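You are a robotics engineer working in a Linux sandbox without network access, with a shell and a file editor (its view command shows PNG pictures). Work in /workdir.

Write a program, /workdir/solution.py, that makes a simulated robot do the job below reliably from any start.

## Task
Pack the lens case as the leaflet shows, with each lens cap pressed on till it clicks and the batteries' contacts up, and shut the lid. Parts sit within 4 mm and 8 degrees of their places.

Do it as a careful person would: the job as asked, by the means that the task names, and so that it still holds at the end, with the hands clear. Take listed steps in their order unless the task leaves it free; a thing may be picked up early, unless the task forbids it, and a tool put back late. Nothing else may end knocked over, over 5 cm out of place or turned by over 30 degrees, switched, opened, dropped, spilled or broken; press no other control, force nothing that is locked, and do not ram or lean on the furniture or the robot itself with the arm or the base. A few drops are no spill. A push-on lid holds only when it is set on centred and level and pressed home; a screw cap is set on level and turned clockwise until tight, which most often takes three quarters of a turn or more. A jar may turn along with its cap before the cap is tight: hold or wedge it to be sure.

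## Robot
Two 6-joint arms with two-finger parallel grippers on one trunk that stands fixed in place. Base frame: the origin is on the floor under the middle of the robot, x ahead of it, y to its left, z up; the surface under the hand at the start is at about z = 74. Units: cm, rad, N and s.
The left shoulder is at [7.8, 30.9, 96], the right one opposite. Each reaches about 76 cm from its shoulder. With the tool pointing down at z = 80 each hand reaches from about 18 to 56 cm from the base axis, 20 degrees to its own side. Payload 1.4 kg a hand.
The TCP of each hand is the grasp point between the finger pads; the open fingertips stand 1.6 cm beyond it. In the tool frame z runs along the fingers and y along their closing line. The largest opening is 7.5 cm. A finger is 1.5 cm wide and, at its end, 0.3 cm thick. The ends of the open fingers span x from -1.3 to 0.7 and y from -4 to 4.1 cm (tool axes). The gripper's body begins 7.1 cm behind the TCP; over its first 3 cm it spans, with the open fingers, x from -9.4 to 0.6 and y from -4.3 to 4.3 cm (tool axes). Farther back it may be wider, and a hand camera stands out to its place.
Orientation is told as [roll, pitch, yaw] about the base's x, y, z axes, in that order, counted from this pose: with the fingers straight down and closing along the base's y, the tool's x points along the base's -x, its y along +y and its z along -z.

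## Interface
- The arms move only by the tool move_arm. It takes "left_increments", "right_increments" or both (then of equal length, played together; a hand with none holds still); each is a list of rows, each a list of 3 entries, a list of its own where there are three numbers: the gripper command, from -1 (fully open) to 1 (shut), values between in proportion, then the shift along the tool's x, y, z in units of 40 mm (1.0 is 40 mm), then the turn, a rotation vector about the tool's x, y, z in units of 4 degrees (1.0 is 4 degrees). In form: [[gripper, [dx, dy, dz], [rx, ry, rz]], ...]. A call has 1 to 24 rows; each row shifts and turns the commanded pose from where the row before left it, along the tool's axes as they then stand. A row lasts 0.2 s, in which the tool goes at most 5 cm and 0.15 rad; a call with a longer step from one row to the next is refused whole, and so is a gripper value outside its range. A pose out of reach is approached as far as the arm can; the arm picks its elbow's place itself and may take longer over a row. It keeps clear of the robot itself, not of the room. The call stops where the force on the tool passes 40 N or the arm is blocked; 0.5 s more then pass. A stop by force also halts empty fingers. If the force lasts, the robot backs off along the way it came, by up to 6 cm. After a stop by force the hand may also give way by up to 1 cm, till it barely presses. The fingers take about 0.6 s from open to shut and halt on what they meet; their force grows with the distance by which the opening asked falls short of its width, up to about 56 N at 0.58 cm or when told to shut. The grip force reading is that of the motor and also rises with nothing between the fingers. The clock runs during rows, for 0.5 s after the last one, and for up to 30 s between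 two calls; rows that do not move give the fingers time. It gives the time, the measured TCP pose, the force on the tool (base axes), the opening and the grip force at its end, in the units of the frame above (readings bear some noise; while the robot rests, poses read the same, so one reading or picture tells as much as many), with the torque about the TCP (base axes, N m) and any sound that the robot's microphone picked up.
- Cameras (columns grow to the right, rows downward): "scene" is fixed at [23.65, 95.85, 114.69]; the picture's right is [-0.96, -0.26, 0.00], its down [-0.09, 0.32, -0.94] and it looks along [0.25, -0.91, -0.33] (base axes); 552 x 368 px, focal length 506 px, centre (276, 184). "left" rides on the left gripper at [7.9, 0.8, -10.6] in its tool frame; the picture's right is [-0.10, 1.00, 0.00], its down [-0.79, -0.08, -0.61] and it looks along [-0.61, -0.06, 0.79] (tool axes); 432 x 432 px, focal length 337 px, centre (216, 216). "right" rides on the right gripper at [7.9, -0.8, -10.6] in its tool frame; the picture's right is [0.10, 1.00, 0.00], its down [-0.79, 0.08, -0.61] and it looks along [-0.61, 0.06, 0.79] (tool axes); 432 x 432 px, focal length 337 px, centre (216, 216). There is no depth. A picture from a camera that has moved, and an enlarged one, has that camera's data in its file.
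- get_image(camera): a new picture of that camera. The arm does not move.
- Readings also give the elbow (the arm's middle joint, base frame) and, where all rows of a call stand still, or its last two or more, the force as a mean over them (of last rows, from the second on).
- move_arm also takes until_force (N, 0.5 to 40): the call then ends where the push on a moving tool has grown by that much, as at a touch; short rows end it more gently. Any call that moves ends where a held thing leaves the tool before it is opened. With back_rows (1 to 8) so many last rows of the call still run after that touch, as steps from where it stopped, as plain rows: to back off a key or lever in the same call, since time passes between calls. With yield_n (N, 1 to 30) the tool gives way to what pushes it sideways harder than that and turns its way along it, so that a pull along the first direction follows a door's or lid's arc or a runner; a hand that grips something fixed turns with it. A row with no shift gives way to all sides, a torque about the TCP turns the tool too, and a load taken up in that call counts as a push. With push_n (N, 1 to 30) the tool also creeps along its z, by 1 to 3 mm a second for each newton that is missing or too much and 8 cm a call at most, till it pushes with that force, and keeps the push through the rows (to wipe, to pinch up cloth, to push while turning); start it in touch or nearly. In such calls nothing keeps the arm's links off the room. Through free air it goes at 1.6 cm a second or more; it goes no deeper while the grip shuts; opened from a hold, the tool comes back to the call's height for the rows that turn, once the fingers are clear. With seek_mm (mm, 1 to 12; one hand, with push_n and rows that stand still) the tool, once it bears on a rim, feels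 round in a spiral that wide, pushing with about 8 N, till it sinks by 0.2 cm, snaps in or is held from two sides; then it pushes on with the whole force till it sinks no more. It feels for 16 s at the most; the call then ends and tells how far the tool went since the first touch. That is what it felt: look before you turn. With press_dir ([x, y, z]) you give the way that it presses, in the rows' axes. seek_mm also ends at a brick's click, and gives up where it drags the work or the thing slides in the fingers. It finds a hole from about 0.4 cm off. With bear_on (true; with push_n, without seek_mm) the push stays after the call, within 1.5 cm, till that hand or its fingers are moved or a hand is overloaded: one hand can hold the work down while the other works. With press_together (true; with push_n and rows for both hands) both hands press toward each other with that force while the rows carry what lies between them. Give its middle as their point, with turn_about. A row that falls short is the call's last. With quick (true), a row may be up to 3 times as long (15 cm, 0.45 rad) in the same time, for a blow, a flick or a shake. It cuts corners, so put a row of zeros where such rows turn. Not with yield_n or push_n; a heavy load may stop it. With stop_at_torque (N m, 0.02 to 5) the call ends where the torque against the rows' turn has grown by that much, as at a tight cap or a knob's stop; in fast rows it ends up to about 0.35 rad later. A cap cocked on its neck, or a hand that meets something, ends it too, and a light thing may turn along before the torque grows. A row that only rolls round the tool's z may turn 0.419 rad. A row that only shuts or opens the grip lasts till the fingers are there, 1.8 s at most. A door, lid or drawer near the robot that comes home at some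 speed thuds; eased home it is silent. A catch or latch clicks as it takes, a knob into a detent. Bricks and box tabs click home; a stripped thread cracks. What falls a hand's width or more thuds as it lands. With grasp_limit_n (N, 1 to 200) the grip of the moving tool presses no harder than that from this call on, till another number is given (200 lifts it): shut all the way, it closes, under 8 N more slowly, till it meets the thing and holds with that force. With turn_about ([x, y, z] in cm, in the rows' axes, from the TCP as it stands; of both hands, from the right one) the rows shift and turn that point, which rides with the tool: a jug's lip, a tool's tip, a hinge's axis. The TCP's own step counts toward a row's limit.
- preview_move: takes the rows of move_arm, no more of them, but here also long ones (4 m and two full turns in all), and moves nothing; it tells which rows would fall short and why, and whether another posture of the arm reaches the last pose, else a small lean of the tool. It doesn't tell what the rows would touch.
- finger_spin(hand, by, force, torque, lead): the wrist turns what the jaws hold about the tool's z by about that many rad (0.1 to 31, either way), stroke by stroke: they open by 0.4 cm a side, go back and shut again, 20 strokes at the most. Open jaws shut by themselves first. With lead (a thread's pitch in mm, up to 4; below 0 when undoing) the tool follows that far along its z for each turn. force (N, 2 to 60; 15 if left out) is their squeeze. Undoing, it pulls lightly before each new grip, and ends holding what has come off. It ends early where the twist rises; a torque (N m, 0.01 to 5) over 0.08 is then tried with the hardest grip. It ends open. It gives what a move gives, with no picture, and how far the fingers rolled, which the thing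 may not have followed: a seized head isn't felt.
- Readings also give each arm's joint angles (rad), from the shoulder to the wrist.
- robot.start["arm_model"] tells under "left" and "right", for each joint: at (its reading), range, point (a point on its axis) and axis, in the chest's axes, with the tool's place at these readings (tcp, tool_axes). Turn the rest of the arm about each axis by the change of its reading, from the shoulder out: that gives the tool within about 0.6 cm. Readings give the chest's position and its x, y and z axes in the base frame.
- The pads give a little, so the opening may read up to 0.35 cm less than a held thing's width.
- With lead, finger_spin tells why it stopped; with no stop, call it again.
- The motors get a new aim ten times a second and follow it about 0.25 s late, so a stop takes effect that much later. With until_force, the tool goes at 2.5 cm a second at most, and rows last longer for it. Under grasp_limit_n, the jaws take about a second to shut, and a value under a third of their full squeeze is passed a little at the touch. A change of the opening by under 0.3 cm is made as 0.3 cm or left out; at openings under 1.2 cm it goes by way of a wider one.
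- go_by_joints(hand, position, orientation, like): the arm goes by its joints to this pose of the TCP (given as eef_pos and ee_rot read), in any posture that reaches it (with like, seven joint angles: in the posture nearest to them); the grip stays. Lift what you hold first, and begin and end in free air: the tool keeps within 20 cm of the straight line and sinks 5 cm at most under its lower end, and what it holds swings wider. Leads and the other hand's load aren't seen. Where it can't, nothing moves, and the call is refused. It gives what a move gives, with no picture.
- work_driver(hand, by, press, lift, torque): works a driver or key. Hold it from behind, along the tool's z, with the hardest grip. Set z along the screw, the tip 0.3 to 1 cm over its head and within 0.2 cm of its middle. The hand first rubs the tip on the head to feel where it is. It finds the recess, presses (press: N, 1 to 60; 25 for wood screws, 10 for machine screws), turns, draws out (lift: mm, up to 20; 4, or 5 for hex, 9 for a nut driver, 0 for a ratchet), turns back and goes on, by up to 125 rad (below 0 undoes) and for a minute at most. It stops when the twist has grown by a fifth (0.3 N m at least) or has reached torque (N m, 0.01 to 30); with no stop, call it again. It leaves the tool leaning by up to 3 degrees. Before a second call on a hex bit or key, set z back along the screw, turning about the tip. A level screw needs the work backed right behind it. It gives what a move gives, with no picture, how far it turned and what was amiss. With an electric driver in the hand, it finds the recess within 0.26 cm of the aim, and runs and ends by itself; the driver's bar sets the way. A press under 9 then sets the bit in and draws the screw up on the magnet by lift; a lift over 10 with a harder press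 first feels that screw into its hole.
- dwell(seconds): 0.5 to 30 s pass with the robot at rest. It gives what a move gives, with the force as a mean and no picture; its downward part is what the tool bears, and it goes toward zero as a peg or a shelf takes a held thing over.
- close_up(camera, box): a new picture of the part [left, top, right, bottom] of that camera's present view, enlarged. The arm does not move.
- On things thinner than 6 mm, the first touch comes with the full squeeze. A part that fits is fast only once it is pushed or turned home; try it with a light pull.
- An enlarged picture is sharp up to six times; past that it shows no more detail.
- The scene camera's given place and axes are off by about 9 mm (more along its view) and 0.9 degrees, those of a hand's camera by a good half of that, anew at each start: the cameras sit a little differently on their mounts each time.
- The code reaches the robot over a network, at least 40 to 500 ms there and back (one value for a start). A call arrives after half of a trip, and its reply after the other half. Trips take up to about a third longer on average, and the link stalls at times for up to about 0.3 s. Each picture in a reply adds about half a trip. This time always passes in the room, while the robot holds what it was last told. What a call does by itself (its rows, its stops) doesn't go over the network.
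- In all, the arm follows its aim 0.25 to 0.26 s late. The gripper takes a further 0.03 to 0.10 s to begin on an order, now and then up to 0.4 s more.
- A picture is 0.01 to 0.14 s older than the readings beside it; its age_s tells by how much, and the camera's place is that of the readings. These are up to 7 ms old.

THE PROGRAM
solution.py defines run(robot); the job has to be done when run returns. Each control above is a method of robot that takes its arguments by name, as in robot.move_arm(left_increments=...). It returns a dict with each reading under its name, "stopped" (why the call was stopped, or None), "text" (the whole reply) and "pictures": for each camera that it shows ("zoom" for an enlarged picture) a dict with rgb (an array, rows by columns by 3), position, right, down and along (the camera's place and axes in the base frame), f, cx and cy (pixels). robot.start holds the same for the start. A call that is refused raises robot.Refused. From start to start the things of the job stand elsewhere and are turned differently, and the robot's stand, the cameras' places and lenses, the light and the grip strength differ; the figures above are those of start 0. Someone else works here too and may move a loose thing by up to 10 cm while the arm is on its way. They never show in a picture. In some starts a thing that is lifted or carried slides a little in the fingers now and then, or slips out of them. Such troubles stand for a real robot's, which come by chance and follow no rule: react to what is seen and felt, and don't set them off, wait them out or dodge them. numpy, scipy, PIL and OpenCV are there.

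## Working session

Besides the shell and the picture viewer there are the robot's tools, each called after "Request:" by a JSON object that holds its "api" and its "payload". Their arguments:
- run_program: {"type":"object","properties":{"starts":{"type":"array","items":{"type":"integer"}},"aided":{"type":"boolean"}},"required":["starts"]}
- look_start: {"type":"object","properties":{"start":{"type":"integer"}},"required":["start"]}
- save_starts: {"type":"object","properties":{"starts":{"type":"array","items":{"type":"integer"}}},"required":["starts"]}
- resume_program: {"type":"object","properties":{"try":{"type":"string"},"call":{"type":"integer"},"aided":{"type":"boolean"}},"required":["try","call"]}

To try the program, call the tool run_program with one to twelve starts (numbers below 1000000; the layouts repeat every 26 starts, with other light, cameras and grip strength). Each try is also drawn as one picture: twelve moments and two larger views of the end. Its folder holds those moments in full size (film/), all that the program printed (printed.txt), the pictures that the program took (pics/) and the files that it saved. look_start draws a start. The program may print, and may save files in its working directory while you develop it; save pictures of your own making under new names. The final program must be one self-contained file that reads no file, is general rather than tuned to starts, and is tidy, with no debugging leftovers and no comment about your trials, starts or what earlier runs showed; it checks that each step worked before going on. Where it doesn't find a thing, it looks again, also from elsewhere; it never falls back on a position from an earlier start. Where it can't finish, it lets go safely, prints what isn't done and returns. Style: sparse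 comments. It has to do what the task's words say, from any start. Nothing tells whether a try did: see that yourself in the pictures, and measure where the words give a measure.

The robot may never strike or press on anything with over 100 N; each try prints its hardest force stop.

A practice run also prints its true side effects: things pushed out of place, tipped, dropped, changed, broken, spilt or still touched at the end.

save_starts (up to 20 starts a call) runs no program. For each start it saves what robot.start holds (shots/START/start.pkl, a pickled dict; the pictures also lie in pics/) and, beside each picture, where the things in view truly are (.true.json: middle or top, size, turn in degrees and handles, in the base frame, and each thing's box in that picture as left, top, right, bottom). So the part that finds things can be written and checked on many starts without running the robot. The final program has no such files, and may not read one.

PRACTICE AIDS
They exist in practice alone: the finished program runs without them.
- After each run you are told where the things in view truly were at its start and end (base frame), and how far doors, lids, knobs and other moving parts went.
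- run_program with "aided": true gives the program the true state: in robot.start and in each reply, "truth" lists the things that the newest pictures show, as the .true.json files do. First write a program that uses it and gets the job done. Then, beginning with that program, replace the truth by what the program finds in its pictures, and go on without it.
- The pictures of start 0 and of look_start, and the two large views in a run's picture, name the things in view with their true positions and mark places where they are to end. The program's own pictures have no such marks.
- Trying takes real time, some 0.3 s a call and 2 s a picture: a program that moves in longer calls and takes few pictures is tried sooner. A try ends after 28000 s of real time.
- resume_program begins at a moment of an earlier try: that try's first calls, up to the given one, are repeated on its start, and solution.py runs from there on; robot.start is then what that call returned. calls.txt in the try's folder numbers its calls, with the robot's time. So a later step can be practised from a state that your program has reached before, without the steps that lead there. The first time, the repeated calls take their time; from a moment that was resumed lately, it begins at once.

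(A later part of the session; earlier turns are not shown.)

Request:
{"api": "run_program", "payload": {"starts": [106,107,108,109,110,111,113,115,116,117], "aided": true}}

```text
start 106: the program ran to its end; ended at 1254 s after 640 calls; force stops 0; side effects: none; picture: runs/060_start106/film.png
truly, at the start (base frame, cm): lens case middle [48.7, -11.7, 75.9], turned 176.0 degrees; red-ringed lens middle [33.0, 31.8, 76.4], turned 22.0 degrees; yellow-ringed lens middle [29.7, 12.4, 76.6], turned -156.0 degrees; green-ringed lens middle [55.4, 29.8, 76.7], turned 2.0 degrees; white-ringed lens middle [34.4, 22.9, 76.9], turned 96.0 degrees; orange filter middle [48.3, 8.8, 77.1], turned -117.0 degrees; blue filter middle [52.1, 16.3, 77.1], turned -117.0 degrees; grey filter middle [50.2, 12.5, 77.1], turned -117.0 degrees; camera battery middle [24.5, -41.6, 76.6], turned 176.0 degrees; camera battery middle [59.6, -36.2, 76.6], turned -167.0 degrees; red lens cap middle [39.3, -45.2, 74.7], turned 126.0 degrees; yellow lens cap middle [34.3, -31.8, 74.7], turned -74.0 degrees; green lens cap middle [27.4, -15.0, 74.7], turned -113.0 degrees; white lens cap middle [48.7, -39.2, 74.7], turned 67.0 degrees; lens case lid middle [47.5, -27.6, 85.5], turned to 108.0 degrees (shut 0.0, open 108.0); filter rack middle [50.2, 12.5, 75.0], turned -117.0 degrees
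truly, at the end (base frame, cm): lens case middle [48.7, -11.7, 75.9], turned 176.0 degrees; yellow-ringed lens middle [51.6, -17.4, 77.4], turned 163.0 degrees; green-ringed lens middle [44.5, -17.0, 77.5], turned -88.0 degrees; white-ringed lens middle [37.1, -16.4, 77.7], turned 74.0 degrees; orange filter middle [60.3, -10.0, 77.3], turned 175.0 degrees; blue filter middle [56.4, -9.8, 77.3], turned 175.0 degrees; grey filter middle [52.5, -9.5, 77.3], turned 175.0 degrees; camera battery middle [45.3, -8.8, 77.4], turned -4.0 degrees; camera battery middle [38.7, -8.3, 77.4], turned 175.0 degrees; yellow lens cap middle [51.6, -17.4, 79.6], turned 156.0 degrees; green lens cap middle [44.5, -17.0, 79.9], turned -172.0 degrees; white lens cap middle [37.1, -16.4, 80.2], turned 116.0 degrees
truly, parts that move: lens case lid turns from 0 (shut) to 108 (open) degrees: 108 at the start, -0 to 108 on the way, -0 at the end
the battery has slipped out
the battery has slipped out
the red lens has slipped out
the green lens has slipped out
the red cap has slipped out
the battery has slipped out
The case is packed and shut.

start 107: the program ran to its end; ended at 2755 s after 1338 calls; force stops 0; side effects: none; picture: runs/060_start107/film.png
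truly, at the start (base frame, cm): lens case middle [49.5, -6.2, 75.9], turned -83.0 degrees; red-ringed lens middle [54.7, 16.9, 76.4], turned -73.0 degrees; yellow-ringed lens middle [44.4, 42.1, 76.6], turned -91.0 degrees; green-ringed lens middle [39.7, 30.7, 76.7], turned 96.0 degrees; white-ringed lens middle [46.1, 21.9, 76.9], turned 140.0 degrees; orange filter middle [58.5, 26.3, 77.1], turned -73.0 degrees; blue filter middle [56.0, 34.3, 77.1], turned -73.0 degrees; grey filter middle [57.3, 30.3, 77.1], turned -73.0 degrees; camera battery middle [40.3, -37.9, 76.6], turned -8.0 degrees; camera battery middle [41.4, -25.9, 76.6], turned -177.0 degrees; red lens cap middle [64.6, -43.3, 74.7], turned 179.0 degrees; yellow lens cap middle [70.2, -25.2, 74.7], turned -78.0 degrees; green lens cap middle [56.1, -34.7, 74.7], turned 12.0 degrees; white lens cap middle [47.6, -45.0, 74.7], turned -123.0 degrees; filter rack middle [57.3, 30.3, 75.0], turned -73.0 degrees
truly, at the end (base frame, cm): lens case middle [49.6, -6.2, 75.9], turned -83.0 degrees; camera battery middle [47.4, -10.0, 77.4], turned -82.0 degrees
truly, parts that move: lens case lid turns from 0 (shut) to 108 (open) degrees: 108 at the start, -0 to 108 on the way, -0 at the end
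the red lens has slipped out
the red lens has moved
the white cap has slipped out
the white cap does not go in
the white cap does not go in
the white cap has moved
the white cap is not where it was thought to be
the white cap does not go in
the white cap does not go in
the white cap does not go in
the white cap is not where it was thought to be
the white cap has moved
the white cap is not where it was thought to be
the white cap does not go in
the battery has slipped out
The case is packed and shut.

start 108: the program ran to its end; ended at 1169 s after 618 calls; force stops 0; side effects: none; picture: runs/060_start108/film.png
truly, at the start (base frame, cm): lens case middle [47.2, -9.1, 75.9], turned -154.0 degrees; red-ringed lens middle [30.0, 20.5, 76.4], turned 98.0 degrees; yellow-ringed lens middle [39.7, 17.1, 76.6], turned -88.0 degrees; green-ringed lens middle [30.3, 35.8, 76.7], turned 7.0 degrees; white-ringed lens middle [40.4, 25.8, 76.9], turned 116.0 degrees; orange filter middle [53.9, 14.2, 77.1], turned -79.0 degrees; blue filter middle [52.3, 22.4, 77.1], turned -79.0 degrees; grey filter middle [53.1, 18.3, 77.1], turned -79.0 degrees; camera battery middle [32.5, -34.0, 76.6], turned 54.0 degrees; camera battery middle [25.3, -29.5, 76.6], turned -90.0 degrees; red lens cap middle [43.8, -50.1, 74.7], turned -58.0 degrees; yellow lens cap middle [58.1, -35.8, 74.7], turned -89.0 degrees; green lens cap middle [41.0, -31.0, 74.7], turned 93.0 degrees; white lens cap middle [39.3, -41.2, 74.7], turned 3.0 degrees; lens case lid middle [54.2, -23.3, 85.5], turned to 108.0 degrees (shut 0.0, open 108.0); filter rack middle [53.1, 18.3, 75.0], turned -79.0 degrees
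truly, at the end (base frame, cm): lens case middle [47.2, -9.1, 75.9], turned -154.0 degrees; red-ringed lens middle [59.2, -9.3, 77.2], turned 17.0 degrees; yellow-ringed lens middle [52.6, -12.6, 77.4], turned -116.0 degrees; green-ringed lens middle [46.1, -15.7, 77.5], turned -91.0 degrees; orange filter middle [56.5, -1.8, 77.3], turned -154.0 degrees; blue filter middle [52.8, -3.6, 77.3], turned -154.0 degrees; grey filter middle [49.2, -5.3, 77.3], turned -153.0 degrees; camera battery middle [42.9, -8.0, 77.4], turned 26.0 degrees; red lens cap middle [59.2, -9.3, 79.2], turned 4.0 degrees; yellow lens cap middle [52.6, -12.6, 79.6], turned -45.0 degrees; green lens cap middle [46.1, -15.7, 79.9], turned -73.0 degrees
truly, parts that move: lens case lid turns from 0 (shut) to 108 (open) degrees: 108 at the start, -0 to 108 on the way, -0 at the end
the green cap has slipped out
the red lens has slipped out
the battery has slipped out
The case is packed and shut.

start 109: the program ran to its end; ended at 1056 s after 532 calls; force stops 0; side effects: none; picture: runs/060_start109/film.png
truly, at the start (base frame, cm): lens case middle [34.3, -8.4, 75.9], turned -89.0 degrees; red-ringed lens middle [33.6, 14.0, 76.4], turned 44.0 degrees; yellow-ringed lens middle [28.7, 30.0, 76.6], turned 164.0 degrees; green-ringed lens middle [23.9, 14.3, 76.7], turned -25.0 degrees; white-ringed lens middle [47.4, 32.7, 76.9], turned 152.0 degrees; orange filter middle [45.2, 15.4, 77.1], turned -82.0 degrees; blue filter middle [44.1, 23.7, 77.1], turned -82.0 degrees; grey filter middle [44.6, 19.5, 77.1], turned -82.0 degrees; camera battery middle [26.7, -43.0, 76.6], turned -137.0 degrees; camera battery middle [44.7, -27.7, 76.6], turned 151.0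 degrees; red lens cap middle [33.7, -33.7, 74.7], turned -53.0 degrees; yellow lens cap middle [45.3, -50.7, 74.7], turned -64.0 degrees; green lens cap middle [34.9, -42.3, 74.7], turned 92.0 degrees; white lens cap middle [58.9, -31.9, 74.7], turned -47.0 degrees; lens case lid middle [50.2, -8.1, 85.5], turned to 108.0 degrees (shut 0.0, open 108.0); filter rack middle [44.6, 19.5, 75.0], turned -82.0 degrees
truly, at the end (base frame, cm): lens case middle [34.3, -8.4, 75.9], turned -89.0 degrees; red-ringed lens middle [39.6, 2.3, 77.2], turned -98.0 degrees; yellow-ringed lens middle [39.7, -5.0, 77.4], turned 20.0 degrees; green-ringed lens middle [39.9, -12.2, 77.5], turned -26.0 degrees; white-ringed lens middle [40.0, -19.6, 77.7], turned 27.0 degrees; orange filter middle [31.5, 3.0, 77.3], turned -89.0 degrees; blue filter middle [31.6, -0.9, 77.3], turned -88.0 degrees; grey filter middle [31.8, -5.0, 77.3], turned -89.0 degrees; camera battery middle [31.7, -12.1, 77.4], turned -89.0 degrees; red lens cap middle [39.6, 2.3, 79.2], turned 73.0 degrees; yellow lens cap middle [39.7, -5.0, 79.6], turned 113.0 degrees; green lens cap middle [39.9, -12.2, 79.9], turned -159.0 degrees; white lens cap middle [40.0, -19.6, 80.2], turned -136.0 degrees
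truly, parts that move: lens case lid turns from 0 (shut) to 108 (open) degrees: 108 at the start, -0 to 108 on the way, -0 at the end
the red lens has slipped out
the white lens has slipped out
the yellow cap has slipped out
the battery has slipped out
The case is packed and shut.

start 110: the program ran to its end; ended at 3805 s after 1938 calls; force stops 0; side effects: none; picture: runs/060_start110/film.png
truly, at the start (base frame, cm): lens case middle [43.2, 3.2, 75.9], turned -89.0 degrees; red-ringed lens middle [30.5, 33.0, 76.4], turned -98.0 degrees; yellow-ringed lens middle [32.9, 47.9, 76.6], turned 131.0 degrees; green-ringed lens middle [47.8, 47.4, 76.7], turned 24.0 degrees; white-ringed lens middle [66.0, 41.1, 76.9], turned 81.0 degrees; orange filter middle [53.9, 27.7, 77.1], turned -57.0 degrees; blue filter middle [49.3, 34.8, 77.1], turned -57.0 degrees; grey filter middle [51.6, 31.3, 77.1], turned -57.0 degrees; camera battery middle [38.0, -20.0, 76.6], turned -91.0 degrees; camera battery middle [41.6, -41.7, 76.6], turned 162.0 degrees; red lens cap middle [69.6, -6.6, 74.7], turned 132.0 degrees; yellow lens cap middle [59.7, -14.1, 74.7], turned 105.0 degrees; green lens cap middle [31.5, -21.3, 74.7], turned -136.0 degrees; white lens cap middle [35.4, -32.4, 74.7], turned -131.0 degrees; lens case lid middle [59.1, 3.3, 85.5], turned to 108.0 degrees (shut 0.0, open 108.0); filter rack middle [51.6, 31.3, 75.0], turned -57.0 degrees
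truly, at the end (base frame, cm): lens case middle [45.5, 6.0, 75.9], turned -88.0 degrees; red-ringed lens middle [30.5, 33.0, 76.4], turned -98.0 degrees; yellow-ringed lens middle [32.9, 47.9, 76.6], turned 131.0 degrees; green-ringed lens middle [47.8, 47.4, 76.7], turned 24.0 degrees; white-ringed lens middle [66.0, 41.1, 76.9], turned 81.0 degrees; orange filter middle [53.9, 27.7, 77.1], turned -57.0 degrees; blue filter middle [49.3, 34.8, 77.1], turned -57.0 degrees; grey filter middle [51.6, 31.3, 77.1], turned -57.0 degrees; camera battery middle [49.1, -25.1, 76.6], turned 174.0 degrees; camera battery middle [41.6, -41.7, 76.6], turned 162.0 degrees; red lens cap middle [70.2, -6.6, 74.7], turned 131.0 degrees; yellow lens cap middle [65.9, -5.9, 75.5], turned 91.0 degrees; green lens cap middle [31.5, -21.3, 74.7], turned -136.0 degrees; white lens cap middle [35.4, -32.4, 74.7], turned -131.0 degrees
truly, parts that move: lens case lid turns from 0 (shut) to 108 (open) degrees: 108 at the start, 62.5 to 108 on the way, 62.5 at the end
the yellow cap has slipped out
the battery has slipped out
the battery is not where it was thought to be
the battery is not where it was thought to be
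the battery is not where it was thought to be
the battery is not where it was thought to be
the battery is not where it was thought to be
the battery is not where it was thought to be
Not done: pack the red lens, pack the yellow lens, pack the green lens, pack the white lens, pack the red cap, pack the yellow cap, pack the green cap, pack the white cap, pack the orange filter, pack the blue filter, pack the grey filter, pack the battery, pack the battery, shut the lid

start 111: the program ran to its end; ended at 1565 s after 710 calls; force stops 0; side effects: none; picture: runs/060_start111/film.png
truly, at the start (base frame, cm): lens case middle [35.2, -11.3, 75.9], turned -87.0 degrees; red-ringed lens middle [54.9, -10.1, 76.4], turned -80.0 degrees; yellow-ringed lens middle [28.0, 14.9, 76.6], turned 125.0 degrees; green-ringed lens middle [51.8, 27.9, 76.7], turned 161.0 degrees; white-ringed lens middle [32.4, 26.9, 76.9], turned -119.0 degrees; orange filter middle [45.6, 10.0, 77.1], turned -103.0 degrees; blue filter middle [47.5, 18.1, 77.1], turned -103.0 degrees; grey filter middle [46.6, 14.1, 77.1], turned -103.0 degrees; camera battery middle [42.2, -31.0, 76.6], turned 80.0 degrees; camera battery middle [25.0, -40.7, 76.6], turned 14.0 degrees; red lens cap middle [36.0, -45.4, 74.7], turned -50.0 degrees; yellow lens cap middle [48.5, -37.0, 74.7], turned 87.0 degrees; green lens cap middle [66.1, -24.5, 74.7], turned -82.0 degrees; white lens cap middle [32.0, -36.9, 74.7], turned -13.0 degrees; lens case lid middle [51.1, -10.5, 85.5], turned to 108.0 degrees (shut 0.0, open 108.0); filter rack middle [46.6, 14.1, 75.0], turned -103.0 degrees
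truly, at the end (base frame, cm): lens case middle [35.2, -11.3, 75.9], turned -87.0 degrees; red-ringed lens middle [40.1, -0.3, 77.2], turned 94.0 degrees; yellow-ringed lens middle [40.4, -7.7, 77.4], turned 128.0 degrees; orange filter middle [32.0, 0.0, 77.3], turned 93.0 degrees; blue filter middle [32.3, -3.9, 77.3], turned -86.0 degrees; grey filter middle [41.3, 6.8, 76.5], turned -118.0 degrees; camera battery middle [32.7, -14.8, 77.4], turned 93.0 degrees; red lens cap middle [40.1, -0.3, 79.2], turned 79.0 degrees; yellow lens cap middle [40.4, -7.7, 79.6], turned -108.0 degrees; lens case lid middle [36.4, -11.2, 80.9], turned to -0.0 degrees (shut 0.0, open 108.0)
truly, parts that move: lens case lid turns from 0 (shut) to 108 (open) degrees: 108 at the start, -0 to 108 on the way, -0 at the end
the red lens has slipped out
the grey filter has slipped out
the grey filter is not where it was thought to be
the grey filter is not where it was thought to be
the grey filter has moved
the grey filter has moved
the grey filter has slipped out
the grey filter is not where it was thought to be
the grey filter is not where it was thought to be
the grey filter has moved
the grey filter is not where it was thought to be
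the grey filter is not where it was thought to be
the battery has slipped out
The case is packed and shut.

start 113: the program ran to its end; ended at 1404 s after 696 calls; force stops 0; side effects: none; picture: runs/060_start113/film.png
truly, at the start (base frame, cm): lens case middle [43.5, -7.8, 75.9], turned -174.0 degrees; red-ringed lens middle [44.9, 19.7, 76.4], turned 67.0 degrees; yellow-ringed lens middle [41.3, 28.6, 76.6], turned 88.0 degrees; green-ringed lens middle [45.7, 10.9, 76.7], turned -89.0 degrees; white-ringed lens middle [62.0, 18.0, 76.9], turned 27.0 degrees; orange filter middle [58.5, 30.4, 77.1], turned -66.0 degrees; blue filter middle [55.0, 38.1, 77.1], turned -66.0 degrees; grey filter middle [56.8, 34.3, 77.1], turned -66.0 degrees; camera battery middle [33.8, -39.6, 76.6], turned 102.0 degrees; camera battery middle [40.8, -38.7, 76.6], turned 98.0 degrees; red lens cap middle [65.5, -33.1, 74.7], turned 123.0 degrees; yellow lens cap middle [46.8, -25.0, 74.7], turned 31.0 degrees; green lens cap middle [54.9, -30.9, 74.7], turned 112.0 degrees; white lens cap middle [32.3, -23.9, 74.7], turned 114.0 degrees; lens case lid middle [45.1, -23.6, 85.5], turned to 108.0 degrees (shut 0.0, open 108.0); filter rack middle [56.8, 34.3, 75.0], turned -66.0 degrees
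truly, at the end (base frame, cm): lens case middle [43.5, -7.8, 75.9], turned -174.0 degrees; red-ringed lens middle [54.6, -12.2, 77.2], turned 20.0 degrees; orange filter middle [54.8, -4.1, 77.3], turned 6.0 degrees; blue filter middle [50.6, -4.6, 77.3], turned -174.0 degrees; camera battery middle [39.6, -5.5, 77.4], turned 6.0 degrees; red lens cap middle [54.6, -12.2, 79.2], turned 75.0 degrees
truly, parts that move: lens case lid turns from 0 (shut) to 108 (open) degrees: 108 at the start, -0 to 108 on the way, -0 at the end
the white cap has slipped out
the white cap is not where it was thought to be
the white lens has slipped out
the battery has slipped out
The case is packed and shut.

start 115: the program ran to its end; ended at 1019 s after 529 calls; force stops 0; side effects: none; picture: runs/060_start115/film.png
truly, at the start (base frame, cm): lens case middle [36.3, 14.2, 75.9], turned -89.0 degrees; red-ringed lens middle [29.7, 37.5, 76.4], turned 47.0 degrees; yellow-ringed lens middle [24.1, 47.1, 76.6], turned -134.0 degrees; green-ringed lens middle [40.0, 42.7, 76.7], turned 28.0 degrees; white-ringed lens middle [26.8, 57.3, 76.9], turned -16.0 degrees; orange filter middle [49.3, 45.0, 77.1], turned -119.0 degrees; blue filter middle [53.4, 52.3, 77.1], turned -119.0 degrees; grey filter middle [51.3, 48.6, 77.1], turned -119.0 degrees; camera battery middle [22.7, 15.0, 76.6], turned -72.0 degrees; red lens cap middle [49.2, -12.2, 74.7], turned -44.0 degrees; yellow lens cap middle [35.2, -11.3, 74.7], turned -134.0 degrees; green lens cap middle [63.9, 15.1, 74.7], turned -137.0 degrees; white lens cap middle [39.0, -30.7, 74.7], turned 82.0 degrees; filter rack middle [51.3, 48.6, 75.0], turned -119.0 degrees
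truly, at the end (base frame, cm): lens case middle [36.3, 14.2, 75.9], turned -89.0 degrees; camera battery middle [33.7, 3.8, 77.4], turned 91.0 degrees; lens case lid middle [37.5, 14.2, 80.9], turned to -0.0 degrees (shut 0.0, open 108.0)
truly, parts that move: lens case lid turns from 0 (shut) to 108 (open) degrees: 108 at the start, -0 to 108 on the way, -0 at the end
the red lens has slipped out
the green cap has slipped out
the battery has slipped out
The case is packed and shut.

start 116: the program ran to its end; ended at 2924 s after 1698 calls; force stops 2, the hardest at 42 N; side effects: none; picture: runs/060_start116/film.png
truly, at the start (base frame, cm): lens case middle [38.0, -3.2, 75.9], turned -92.0 degrees; red-ringed lens middle [32.3, 21.7, 76.4], turned 69.0 degrees; yellow-ringed lens middle [33.3, 32.2, 76.6], turned -139.0 degrees; white-ringed lens middle [48.5, 32.6, 76.9], turned 165.0 degrees; orange filter middle [49.0, 17.2, 77.1], turned -81.0 degrees; blue filter middle [47.6, 25.4, 77.1], turned -81.0 degrees; grey filter middle [48.3, 21.3, 77.1], turned -81.0 degrees; camera battery middle [28.9, -35.5, 76.6], turned 58.0 degrees; camera battery middle [38.3, -25.5, 76.6], turned 11.0 degrees; yellow lens cap middle [53.7, -23.1, 74.7], turned 16.0 degrees; green lens cap middle [40.4, -39.3, 74.7], turned 121.0 degrees; white lens cap middle [51.8, -40.9, 74.7], turned -28.0 degrees; lens case lid middle [53.9, -3.7, 85.5], turned to 108.0 degrees (shut 0.0, open 108.0); filter rack middle [48.3, 21.3, 75.0], turned -81.0 degrees
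truly, at the end (base frame, cm): lens case middle [37.9, -4.9, 75.9], turned -90.0 degrees; red-ringed lens middle [43.4, 5.9, 77.2], turned -21.0 degrees; yellow-ringed lens middle [43.3, -1.4, 77.4], turned 152.0 degrees; orange filter middle [35.2, 6.7, 77.3], turned 90.0 degrees; blue filter middle [35.4, 2.7, 77.3], turned -90.0 degrees; grey filter middle [30.6, 13.7, 74.4], turned -78.0 degrees; camera battery middle [35.2, -15.1, 77.4], turned 90.0 degrees; red lens cap middle [43.4, 5.9, 79.2], turned -101.0 degrees; yellow lens cap middle [43.3, -1.4, 79.6], turned -109.0 degrees
truly, parts that move: lens case lid turns from 0 (shut) to 108 (open) degrees: 108 at the start, -0 to 108 on the way, -0 at the end
the yellow lens has slipped out
the grey filter has slipped out
the left hand met something
the case has been moved
the left hand met something
the left hand met something
the left hand met something
the left hand met something
the orange filter has swung in the fingers
the orange filter is not where it was thought to be
the orange filter is not where it was thought to be
the orange filter does not go in
the orange filter is not where it was thought to be
the orange filter is not where it was thought to be
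the orange filter does not go in
the right hand met something
the right hand met something
the left hand met something
the battery has slipped out
The case is packed and shut.

start 117: the program ran to its end; ended at 611 s after 345 calls; force stops 0; side effects: none; picture: runs/060_start117/film.png
truly, at the start (base frame, cm): lens case middle [37.9, -1.2, 75.9], turned -77.0 degrees; red-ringed lens middle [29.0, 23.8, 76.4], turned -82.0 degrees; yellow-ringed lens middle [48.2, 41.9, 76.6], turned -88.0 degrees; green-ringed lens middle [40.1, 42.2, 76.7], turned 168.0 degrees; white-ringed lens middle [34.1, 33.1, 76.9], turned 91.0 degrees; orange filter middle [42.7, 25.8, 77.1], turned -100.0 degrees; blue filter middle [44.2, 34.1, 77.1], turned -100.0 degrees; grey filter middle [43.4, 29.9, 77.1], turned -100.0 degrees; camera battery middle [42.2, -27.4, 76.6], turned 55.0 degrees; camera battery middle [32.6, -24.4, 76.6], turned 66.0 degrees; yellow lens cap middle [29.5, -40.4, 74.7], turned 49.0 degrees; green lens cap middle [25.4, -26.0, 74.7], turned 149.0 degrees; white lens cap middle [61.7, -1.8, 74.7], turned 107.0 degrees; filter rack middle [43.4, 29.9, 75.0], turned -100.0 degrees; lens case lid middle [53.4, 2.5, 85.5], turned to 108.0 degrees (shut 0.0, open 108.0); leaflet middle [73.7, 31.2, 87.3], turned -102.0 degrees
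truly, at the end (base frame, cm): lens case middle [37.9, -1.2, 75.9], turned -77.0 degrees; red-ringed lens middle [40.7, 10.5, 77.2], turned 145.0 degrees; yellow-ringed lens middle [42.4, 3.3, 77.4], turned 177.0 degrees; green-ringed lens middle [44.2, -3.6, 77.5], turned 106.0 degrees; white-ringed lens middle [45.8, -10.8, 77.7], turned 95.0 degrees; orange filter middle [42.7, 25.8, 77.1], turned -101.0 degrees; blue filter middle [44.2, 34.1, 77.1], turned -101.0 degrees; grey filter middle [43.4, 29.9, 77.1], turned -101.0 degrees; camera battery middle [42.2, -27.4, 76.6], turned 55.0 degrees; camera battery middle [32.6, -24.4, 76.6], turned 66.0 degrees; red lens cap middle [40.7, 10.5, 79.2], turned -59.0 degrees; yellow lens cap middle [42.4, 3.3, 79.6], turned -154.0 degrees; green lens cap middle [44.2, -3.6, 79.9], turned 179.0 degrees; white lens cap middle [61.7, -1.8, 74.7], turned 107.0 degrees; filter rack middle [43.4, 29.9, 75.0], turned -101.0 degrees
truly, parts that move: lens case lid turns from 0 (shut) to 108 (open) degrees: 108 at the start, 108 to 108 on the way, 108 at the end
the red lens is not where it was thought to be
the green lens has slipped out
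the white lens has moved
the green cap has slipped out
the next step is out of reach
the next step is out of reach
the next step is out of reach
the next step is out of reach
the next step is out of reach
the next step is out of reach
Not done: pack the white cap, pack the orange filter, pack the blue filter, pack the grey filter, pack the battery, pack the battery, shut the lid
```

```bash
cd /workdir; cd dev; python chk.py 060; cd ..; grep -v 'hold s\|sight elbow' runs/060_start117/log.txt | cut -c1-190 | tail -48
```

```text
060_start106 max xy,z,yaw,tilt [0.14 0.05 1.   0.  ] lid -0.0 case moved 0.0 0 []
060_start107 max xy,z,yaw,tilt [0.14 0.05 1.   0.  ] lid -0.0 case moved 0.1 0 []
060_start108 max xy,z,yaw,tilt [0.21 0.05 1.   0.  ] lid -0.0 case moved 0.0 0 []
060_start109 max xy,z,yaw,tilt [0.16 0.05 1.   0.  ] lid -0.0 case moved 0.0 0 []
060_start110 max xy,z,yaw,tilt [ 48.34   5.5   31.   160.  ] lid 62.5 case moved 3.6 1 ['red lens [25.77  0.8   0.    0.  ]', 'yellow lens [42.3  0.8  0.   0. ]', 'green lens [45.21  0.85  0.    0.  ]', 'white lens [48.34  0.8   0.    0.  ]', 'red cap [30.59  4.5   0.    0.  ]', 'yellow cap [ 21.59   4.1    0.   160.  ]', 'green cap [30.71  5.2   0.    0.  ]', 'white cap [31.74  5.5   0.    0.  ]', 'orange filter [15.29  0.2  31.    0.  ]', 'blue filter [22.38  0.2  31.    0.  ]', 'grey filter [23.56  0.2  31.    0.  ]', 'battery unseen', 'battery unseen']
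060_start111 max xy,z,yaw,tilt [17.15  0.8  31.    0.  ] lid -0.0 case moved 0.0 0 ['grey filter [17.15  0.8  31.    0.  ]']
060_start113 max xy,z,yaw,tilt [0.15 0.05 1.   0.  ] lid -0.0 case moved 0.0 0 []
060_start115 max xy,z,yaw,tilt [0.23 0.05 0.   0.  ] lid -0.0 case moved 0.0 0 []
060_start116 max xy,z,yaw,tilt [15.84  2.9  12.   90.  ] lid -0.0 case moved 1.7 2 ['orange filter [ 0.22  0.    0.   90.  ]', 'grey filter [15.84  2.9  12.   90.  ]']
060_start117 max xy,z,yaw,tilt [30.4  5.5 24.   0. ] lid 108.0 case moved 0.0 0 ['white cap [18.32  5.5   0.    0.  ]', 'orange filter [19.08  0.2  24.    0.  ]', 'blue filter [30.4  0.2 24.   0. ]', 'grey filter [29.57  0.2  24.    0.  ]', 'battery unseen', 'battery unseen']
[166 317s] MOVE green lens left tilt 16 16 lean 0 0 cost 1.3 from [37.71 32.99] err 0.24 SEAT
[169 320s]   refit green lens m0.82 s0.97 moved [ 0.2   0.12 -0.09]
[186 347s]   IN True h -0.01 [-1.9  1.7  1. ] TRUE [ 0.05 -0.04  0.  ] yaw 0 tilt [1]
[190 351s]   seat True TRUE [ 0.05 -0.04  0.  ] yaw 0 tilt [0]
[190 351s] MOVE red lens left tilt 8 8 lean 0 0 cost 1.5 from [24.59 29.24] err 0.08 SEAT
[194 361s]   refit red lens m0.63 s0.81 moved [ 0.03  0.1  -0.12]
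[209 383s]   IN True h 0.03 [ 2.2 -0.8  2.8] TRUE [-0.05 -0.14 -0.1 ] yaw 0 tilt [3]
[213 387s]   seat True TRUE [-0.15 -0.12  0.  ] yaw 0 tilt [0]
[213 387s] MOVE white lens left tilt 32 32 lean 0 0 cost 2.9 from [33.31 33.96] err 0.56 SEAT
[216 394s]   refit white lens m0.73 s0.91 moved [-0.1  -0.04 -0.02]
[233 418s]   IN True h -0.04 [ 0.  -0.2  1.4] TRUE [0.05 0.02 0.  ] yaw 0 tilt [1]
[237 422s]   seat True TRUE [-0.05  0.04  0.  ] yaw 0 tilt [0]
[237 422s] MOVE yellow cap right tilt 0 0 lean 0 0 cost 2.0 from [ 29.14 -40.37] err 0.4 SEAT
[242 434s]   refit yellow cap m1.00 s1.00 moved [ 0.12 -0.1   0.02]
[259 461s] TEXT heard: snap
[259 461s]   IN True h -0.24 [ 1.2 -0.3  9.1] TRUE [ 0.05 -0.1  -0.1 ] yaw 0 tilt [1]
[262 466s] MOVE green cap right tilt 8 8 lean 0 0 cost 2.5 from [ 25.29 -26.03] err 0.06 SEAT
[265 473s]   refit green cap m0.83 s1.00 moved [-0.19 -0.17 -0.  ]
[276 490s] DROPPED green cap row 2 of 17 at [ 25.39 -25.89  80.79] lean 1
[276 490s] !! the green cap has slipped out
[276 490s] RECOVER
[277 491s]   search True [('green cap', 'none'), ('white cap', 14.72)] leaflet True
[279 495s]   sightings green cap [([25.3, -25.0, 74.8], 0), ([25.3, -25.1, 74.8], 3)] TRUE [([25.3, -25.4, 74.7], 0)]
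[283 506s]   totals [np.float64(0.67)]
[283 506s]   make_out True ([24.8, -25.7, 74.7], 0) tumbled False TRUE [([25.3, -25.4, 74.7], 0)]
[283 506s]   search True [('white cap', 14.72)] leaflet True
[283 506s] MOVE red cap right tilt 16 16 lean 0 0 cost 3.1 from [ 56.67 -21.4 ] err 0.23 SEAT
[286 515s]   refit red cap m0.96 s0.98 moved [-0.03  0.12  0.25]
[309 551s] TEXT heard: snap
[309 551s]   IN True h -0.45 [-0.2 -0.6 11.1] TRUE [-0.05 -0.14 -0.1 ] yaw 0 tilt [1]
[312 556s] MOVE green cap right tilt 16 16 lean 0 0 cost 2.7 from [ 24.81 -25.65] err 0.61 SEAT
[315 562s]   refit green cap m0.82 s0.98 moved [0.24 0.06 0.04]
[331 586s] TEXT heard: snap
[331 586s]   IN True h -0.27 [ 1.3  0.4 10.6] TRUE [ 0.05 -0.04  0.  ] yaw 0 tilt [1]
[334 591s] !! the next step is out of reach
[334 591s] RECOVER
[337 595s] !! the next step is out of reach
[337 595s] RECOVER
[339 598s] !! the next step is out of reach
[339 598s] RECOVER
[340 599s] !! the next step is out of reach
[340 599s] RECOVER
[341 601s] !! the next step is out of reach
[341 601s] RECOVER
[342 603s] !! the next step is out of reach
[342 603s] RECOVER
[345 611s] !! Not done: pack the white cap, pack the orange filter, pack the blue filter, pack the grey filter, pack the battery, pack the battery, shut the lid
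[345 611s] END cpu 105
```

```bash
cd /workdir; grep -v 'hold s\|sight elbow\|totals' runs/060_start110/log.txt | cut -c1-230 | head -70
```

```text
[71 140s]   refit white lens m0.71 s0.91 moved [-0.03  0.09  0.13]
[74 143s]   refit yellow lens m0.74 s0.87 moved [0.15 0.07 0.04]
[79 155s]   refit red cap m0.89 s0.95 moved [-0.01  0.38  0.2 ]
[79 155s]   search True [('red cap', 0.75), ('battery', 0.72)] leaflet True
[79 155s]   table [ 25.6  -42.93  73.06  50.94] cal [ 0.14  0.95 -0.63 -2.6   0.82  0.49 -1.1   0.53 -0.16  0.28 -0.31  0.    0.44 -0.2   0.42  0.15 -0.24 -0.57 -0.43  0.78  0.38  0.82 -2.93  3.14  0.93 -0.5  -0.29 -0.   -0.26 -0.
 -0.45  0.02  0.19]
[79 155s] MOVE drag right [10.3 -4. ] [0.71 0.71] 3 from [44.94  3.57] -89 to [46.73  5.81] -88
[100 201s]   case [46.04  4.29] -87 (array([45.6 ,  3.97]), -87)
[100 201s] MOVE drag right [10.3 -4. ] [0.38 0.92] 3 from [46.04  4.29] -87 to [47.29  7.02] -88
[119 239s]   case [47.17  6.3 ] -89 (array([46.8 ,  6.05]), -88)
[119 239s] MOVE lid right 60 1.0 [ 15.5  -15.     3.14  -0.3   -0.3   -0.4    0.45  -1.57]
[130 268s]   lid 60.0 [62.5]
[130 268s] MOVE yellow cap right tilt 48 48 lean 0 0 cost 8.6 from [ 60.4  -13.67] err 0.6 aside [31.51 19.77]
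[133 275s]   refit yellow cap m0.94 s0.98 moved [0.14 0.16 0.19]
[145 294s] DROPPED yellow cap row 12 of 38 at [61.18 -6.58 98.22] lean 0
[145 294s] !! the yellow cap has slipped out
[145 294s] RECOVER
[146 295s]   search True [('red cap', 0.81), ('yellow cap', 'none'), ('battery', 0.91)] leaflet True
[148 300s]   sightings yellow cap [([67.7, -3.9, 74.7], 0), ([53.1, -9.8, 76.0], 145)] TRUE [([66.2, -5.8, 75.5], 160)]
[154 320s]   make_out True ([66.9, -5.1, 74.7], 17) tumbled True TRUE [([66.2, -5.8, 75.5], 160)]
[154 320s]   search True [('red cap', 0.81), ('yellow cap', 1.23), ('battery', 0.91)] leaflet True
[154 320s] MOVE battery right tilt 0 0 lean 0 0 cost 2.6 from [ 38.68 -19.53] err 0.56 aside [ 44.47 -22.46]
[157 336s]   refit battery m0.84 s0.96 moved [ 0.04  0.01 -0.2 ]
[165 350s] DROPPED battery row 6 of 8 at [ 43.53 -21.67  78.18] lean 0
[165 350s] !! the battery has slipped out
[165 350s] RECOVER
[168 355s]   search True [('red cap', 0.81), ('yellow cap', 1.23), ('battery', 'none'), ('battery', 0.91)] leaflet True
[170 361s]   sightings battery [([43.5, -21.8, 76.5], 0), ([43.5, -21.8, 76.6], 0), ([40.6, -10.9, 76.6], 0), ([34.8, -27.4, 75.9], 90), ([41.6, -23.0, 75.1], 90), ([50.3, -12.1, 75.1], 90), ([44.3, -23.8, 75.1], 90), ([47.5, -19.
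[174 370s]   refit battery m0.88 s0.97 moved [-0.12  0.11 -0.11]
[174 370s]   refit battery m1.00 s1.00 moved [ 0.07  0.2  -0.04]
[174 370s]   make_out True ([43.6, -21.6, 76.6], 0) tumbled False TRUE [([43.1, -21.8, 76.6], 0), ([41.5, -41.4, 76.6], 0)]
[174 370s]   search True [('red cap', 0.81), ('yellow cap', 1.23), ('battery', 0.91)] leaflet True
[174 370s] MOVE battery right tilt 0 0 lean 0 0 cost 2.6 from [ 43.62 -21.6 ] err 0.56 aside [ 48.36 -20.35]
[177 383s]   refit battery m0.91 s1.00 moved [ 0.13 -0.07 -0.17]
[192 404s]   refit battery m0.99 s1.00 moved [ 0.03 -0.01 -0.11]
[192 404s] MOVE battery right tilt 8 8 lean 0 0 cost 2.6 from [ 48.06 -20.34] err 0.63 aside [ 48.72 -26.23]
[195 418s]   refit battery m1.00 s1.00 moved [ 0.15 -0.02 -0.18]
[210 439s]   refit battery m0.68 s0.91 moved [-0.01 -0.07 -0.21]
[210 439s] MOVE battery right tilt 0 0 lean 0 0 cost 2.5 from [ 48.82 -26.32] err 0.87 aside [ 51.32 -27.64]
[213 451s]   refit battery m0.73 s0.92 moved [-0.03  0.11 -0.26]
[226 470s]   refit battery m0.74 s0.92 moved [-0.1  -0.01 -0.12]
[226 470s] MOVE battery right tilt 8 8 lean 0 0 cost 2.6 from [ 51.2  -27.61] err 0.67 aside [ 46.59 -22.21]
[229 485s]   refit battery m0.77 s0.95 moved [ 0.18  0.04 -0.17]
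[244 506s]   refit battery m0.97 s1.00 moved [-0.04  0.07 -0.14]
[244 506s] MOVE battery right tilt 8 8 lean 0 0 cost 2.8 from [ 46.32 -22.12] err 0.78 aside [ 54.25 -34.25]
[247 517s]   refit battery m0.94 s0.99 moved [ 0.05 -0.06 -0.19]
[261 537s]   refit battery m1.00 s1.00 moved [ 0.01 -0.04 -0.14]
[261 537s] MOVE battery right tilt 8 8 lean 0 0 cost 2.6 from [ 54.31 -34.25] err 1.09 aside [ 54.36 -33.84]
[264 548s]   refit battery m0.99 s1.00 moved [ 0.02  0.03 -0.12]
[279 567s]   refit battery m0.96 s0.99 moved [ 0.07  0.06 -0.16]
[279 567s] MOVE battery right tilt 8 8 lean 0 0 cost 2.7 from [ 54.52 -33.77] err 1.09 aside [ 53.39 -34.67]
[282 579s]   refit battery m0.99 s1.00 moved [ 0.02  0.03 -0.15]
[299 600s]   refit battery m0.92 s0.97 moved [ 0.04  0.14 -0.19]
[299 600s] MOVE battery right tilt 8 8 lean 0 0 cost 2.6 from [ 53.51 -34.73] err 1.06 aside [ 52.49 -31.02]
[302 612s]   refit battery m1.00 s1.00 moved [ 0.02 -0.   -0.2 ]
[316 632s]   refit battery m1.00 s1.00 moved [-0.02  0.04 -0.15]
[316 632s] MOVE battery right tilt 8 8 lean 0 0 cost 2.5 from [ 52.82 -30.92] err 0.94 aside [ 52.27 -26.04]
[319 644s]   refit battery m0.97 s1.00 moved [-0.02 -0.03 -0.19]
[335 664s]   refit battery m0.70 s0.91 moved [ 0.04 -0.05 -0.21]
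[335 664s] MOVE battery right tilt 8 8 lean 0 0 cost 2.6 from [ 52.48 -26.12] err 0.96 aside [ 54.69 -25.88]
[338 675s]   refit battery m0.69 s0.88 moved [-0.06  0.06 -0.23]
[352 695s]   refit battery m0.73 s0.93 moved [ 0.01  0.09 -0.18]
[352 695s] MOVE battery right tilt 8 8 lean 0 0 cost 2.6 from [ 54.75 -25.82] err 0.91 aside [ 54.79 -24.87]
[355 708s]   refit battery m0.64 s0.85 moved [-0.01  0.04 -0.25]
[369 728s]   refit battery m0.89 s1.00 moved [ 0.04 -0.03 -0.19]
[369 728s] MOVE battery right tilt 8 8 lean 0 0 cost 2.6 from [ 54.93 -24.88] err 0.92 aside [ 54.55 -24.8 ]
[372 739s]   refit battery m0.88 s0.97 moved [-0.    0.08 -0.2 ]
[389 761s]   refit battery m0.97 s0.99 moved [ 0.02 -0.1  -0.13]
[389 761s] MOVE battery right tilt 8 8 lean 0 0 cost 2.7 from [ 54.49 -24.95] err 0.89 aside [ 52.3  -31.15]
[392 773s]   refit battery m0.91 s0.97 moved [-0.02  0.07 -0.06]
```

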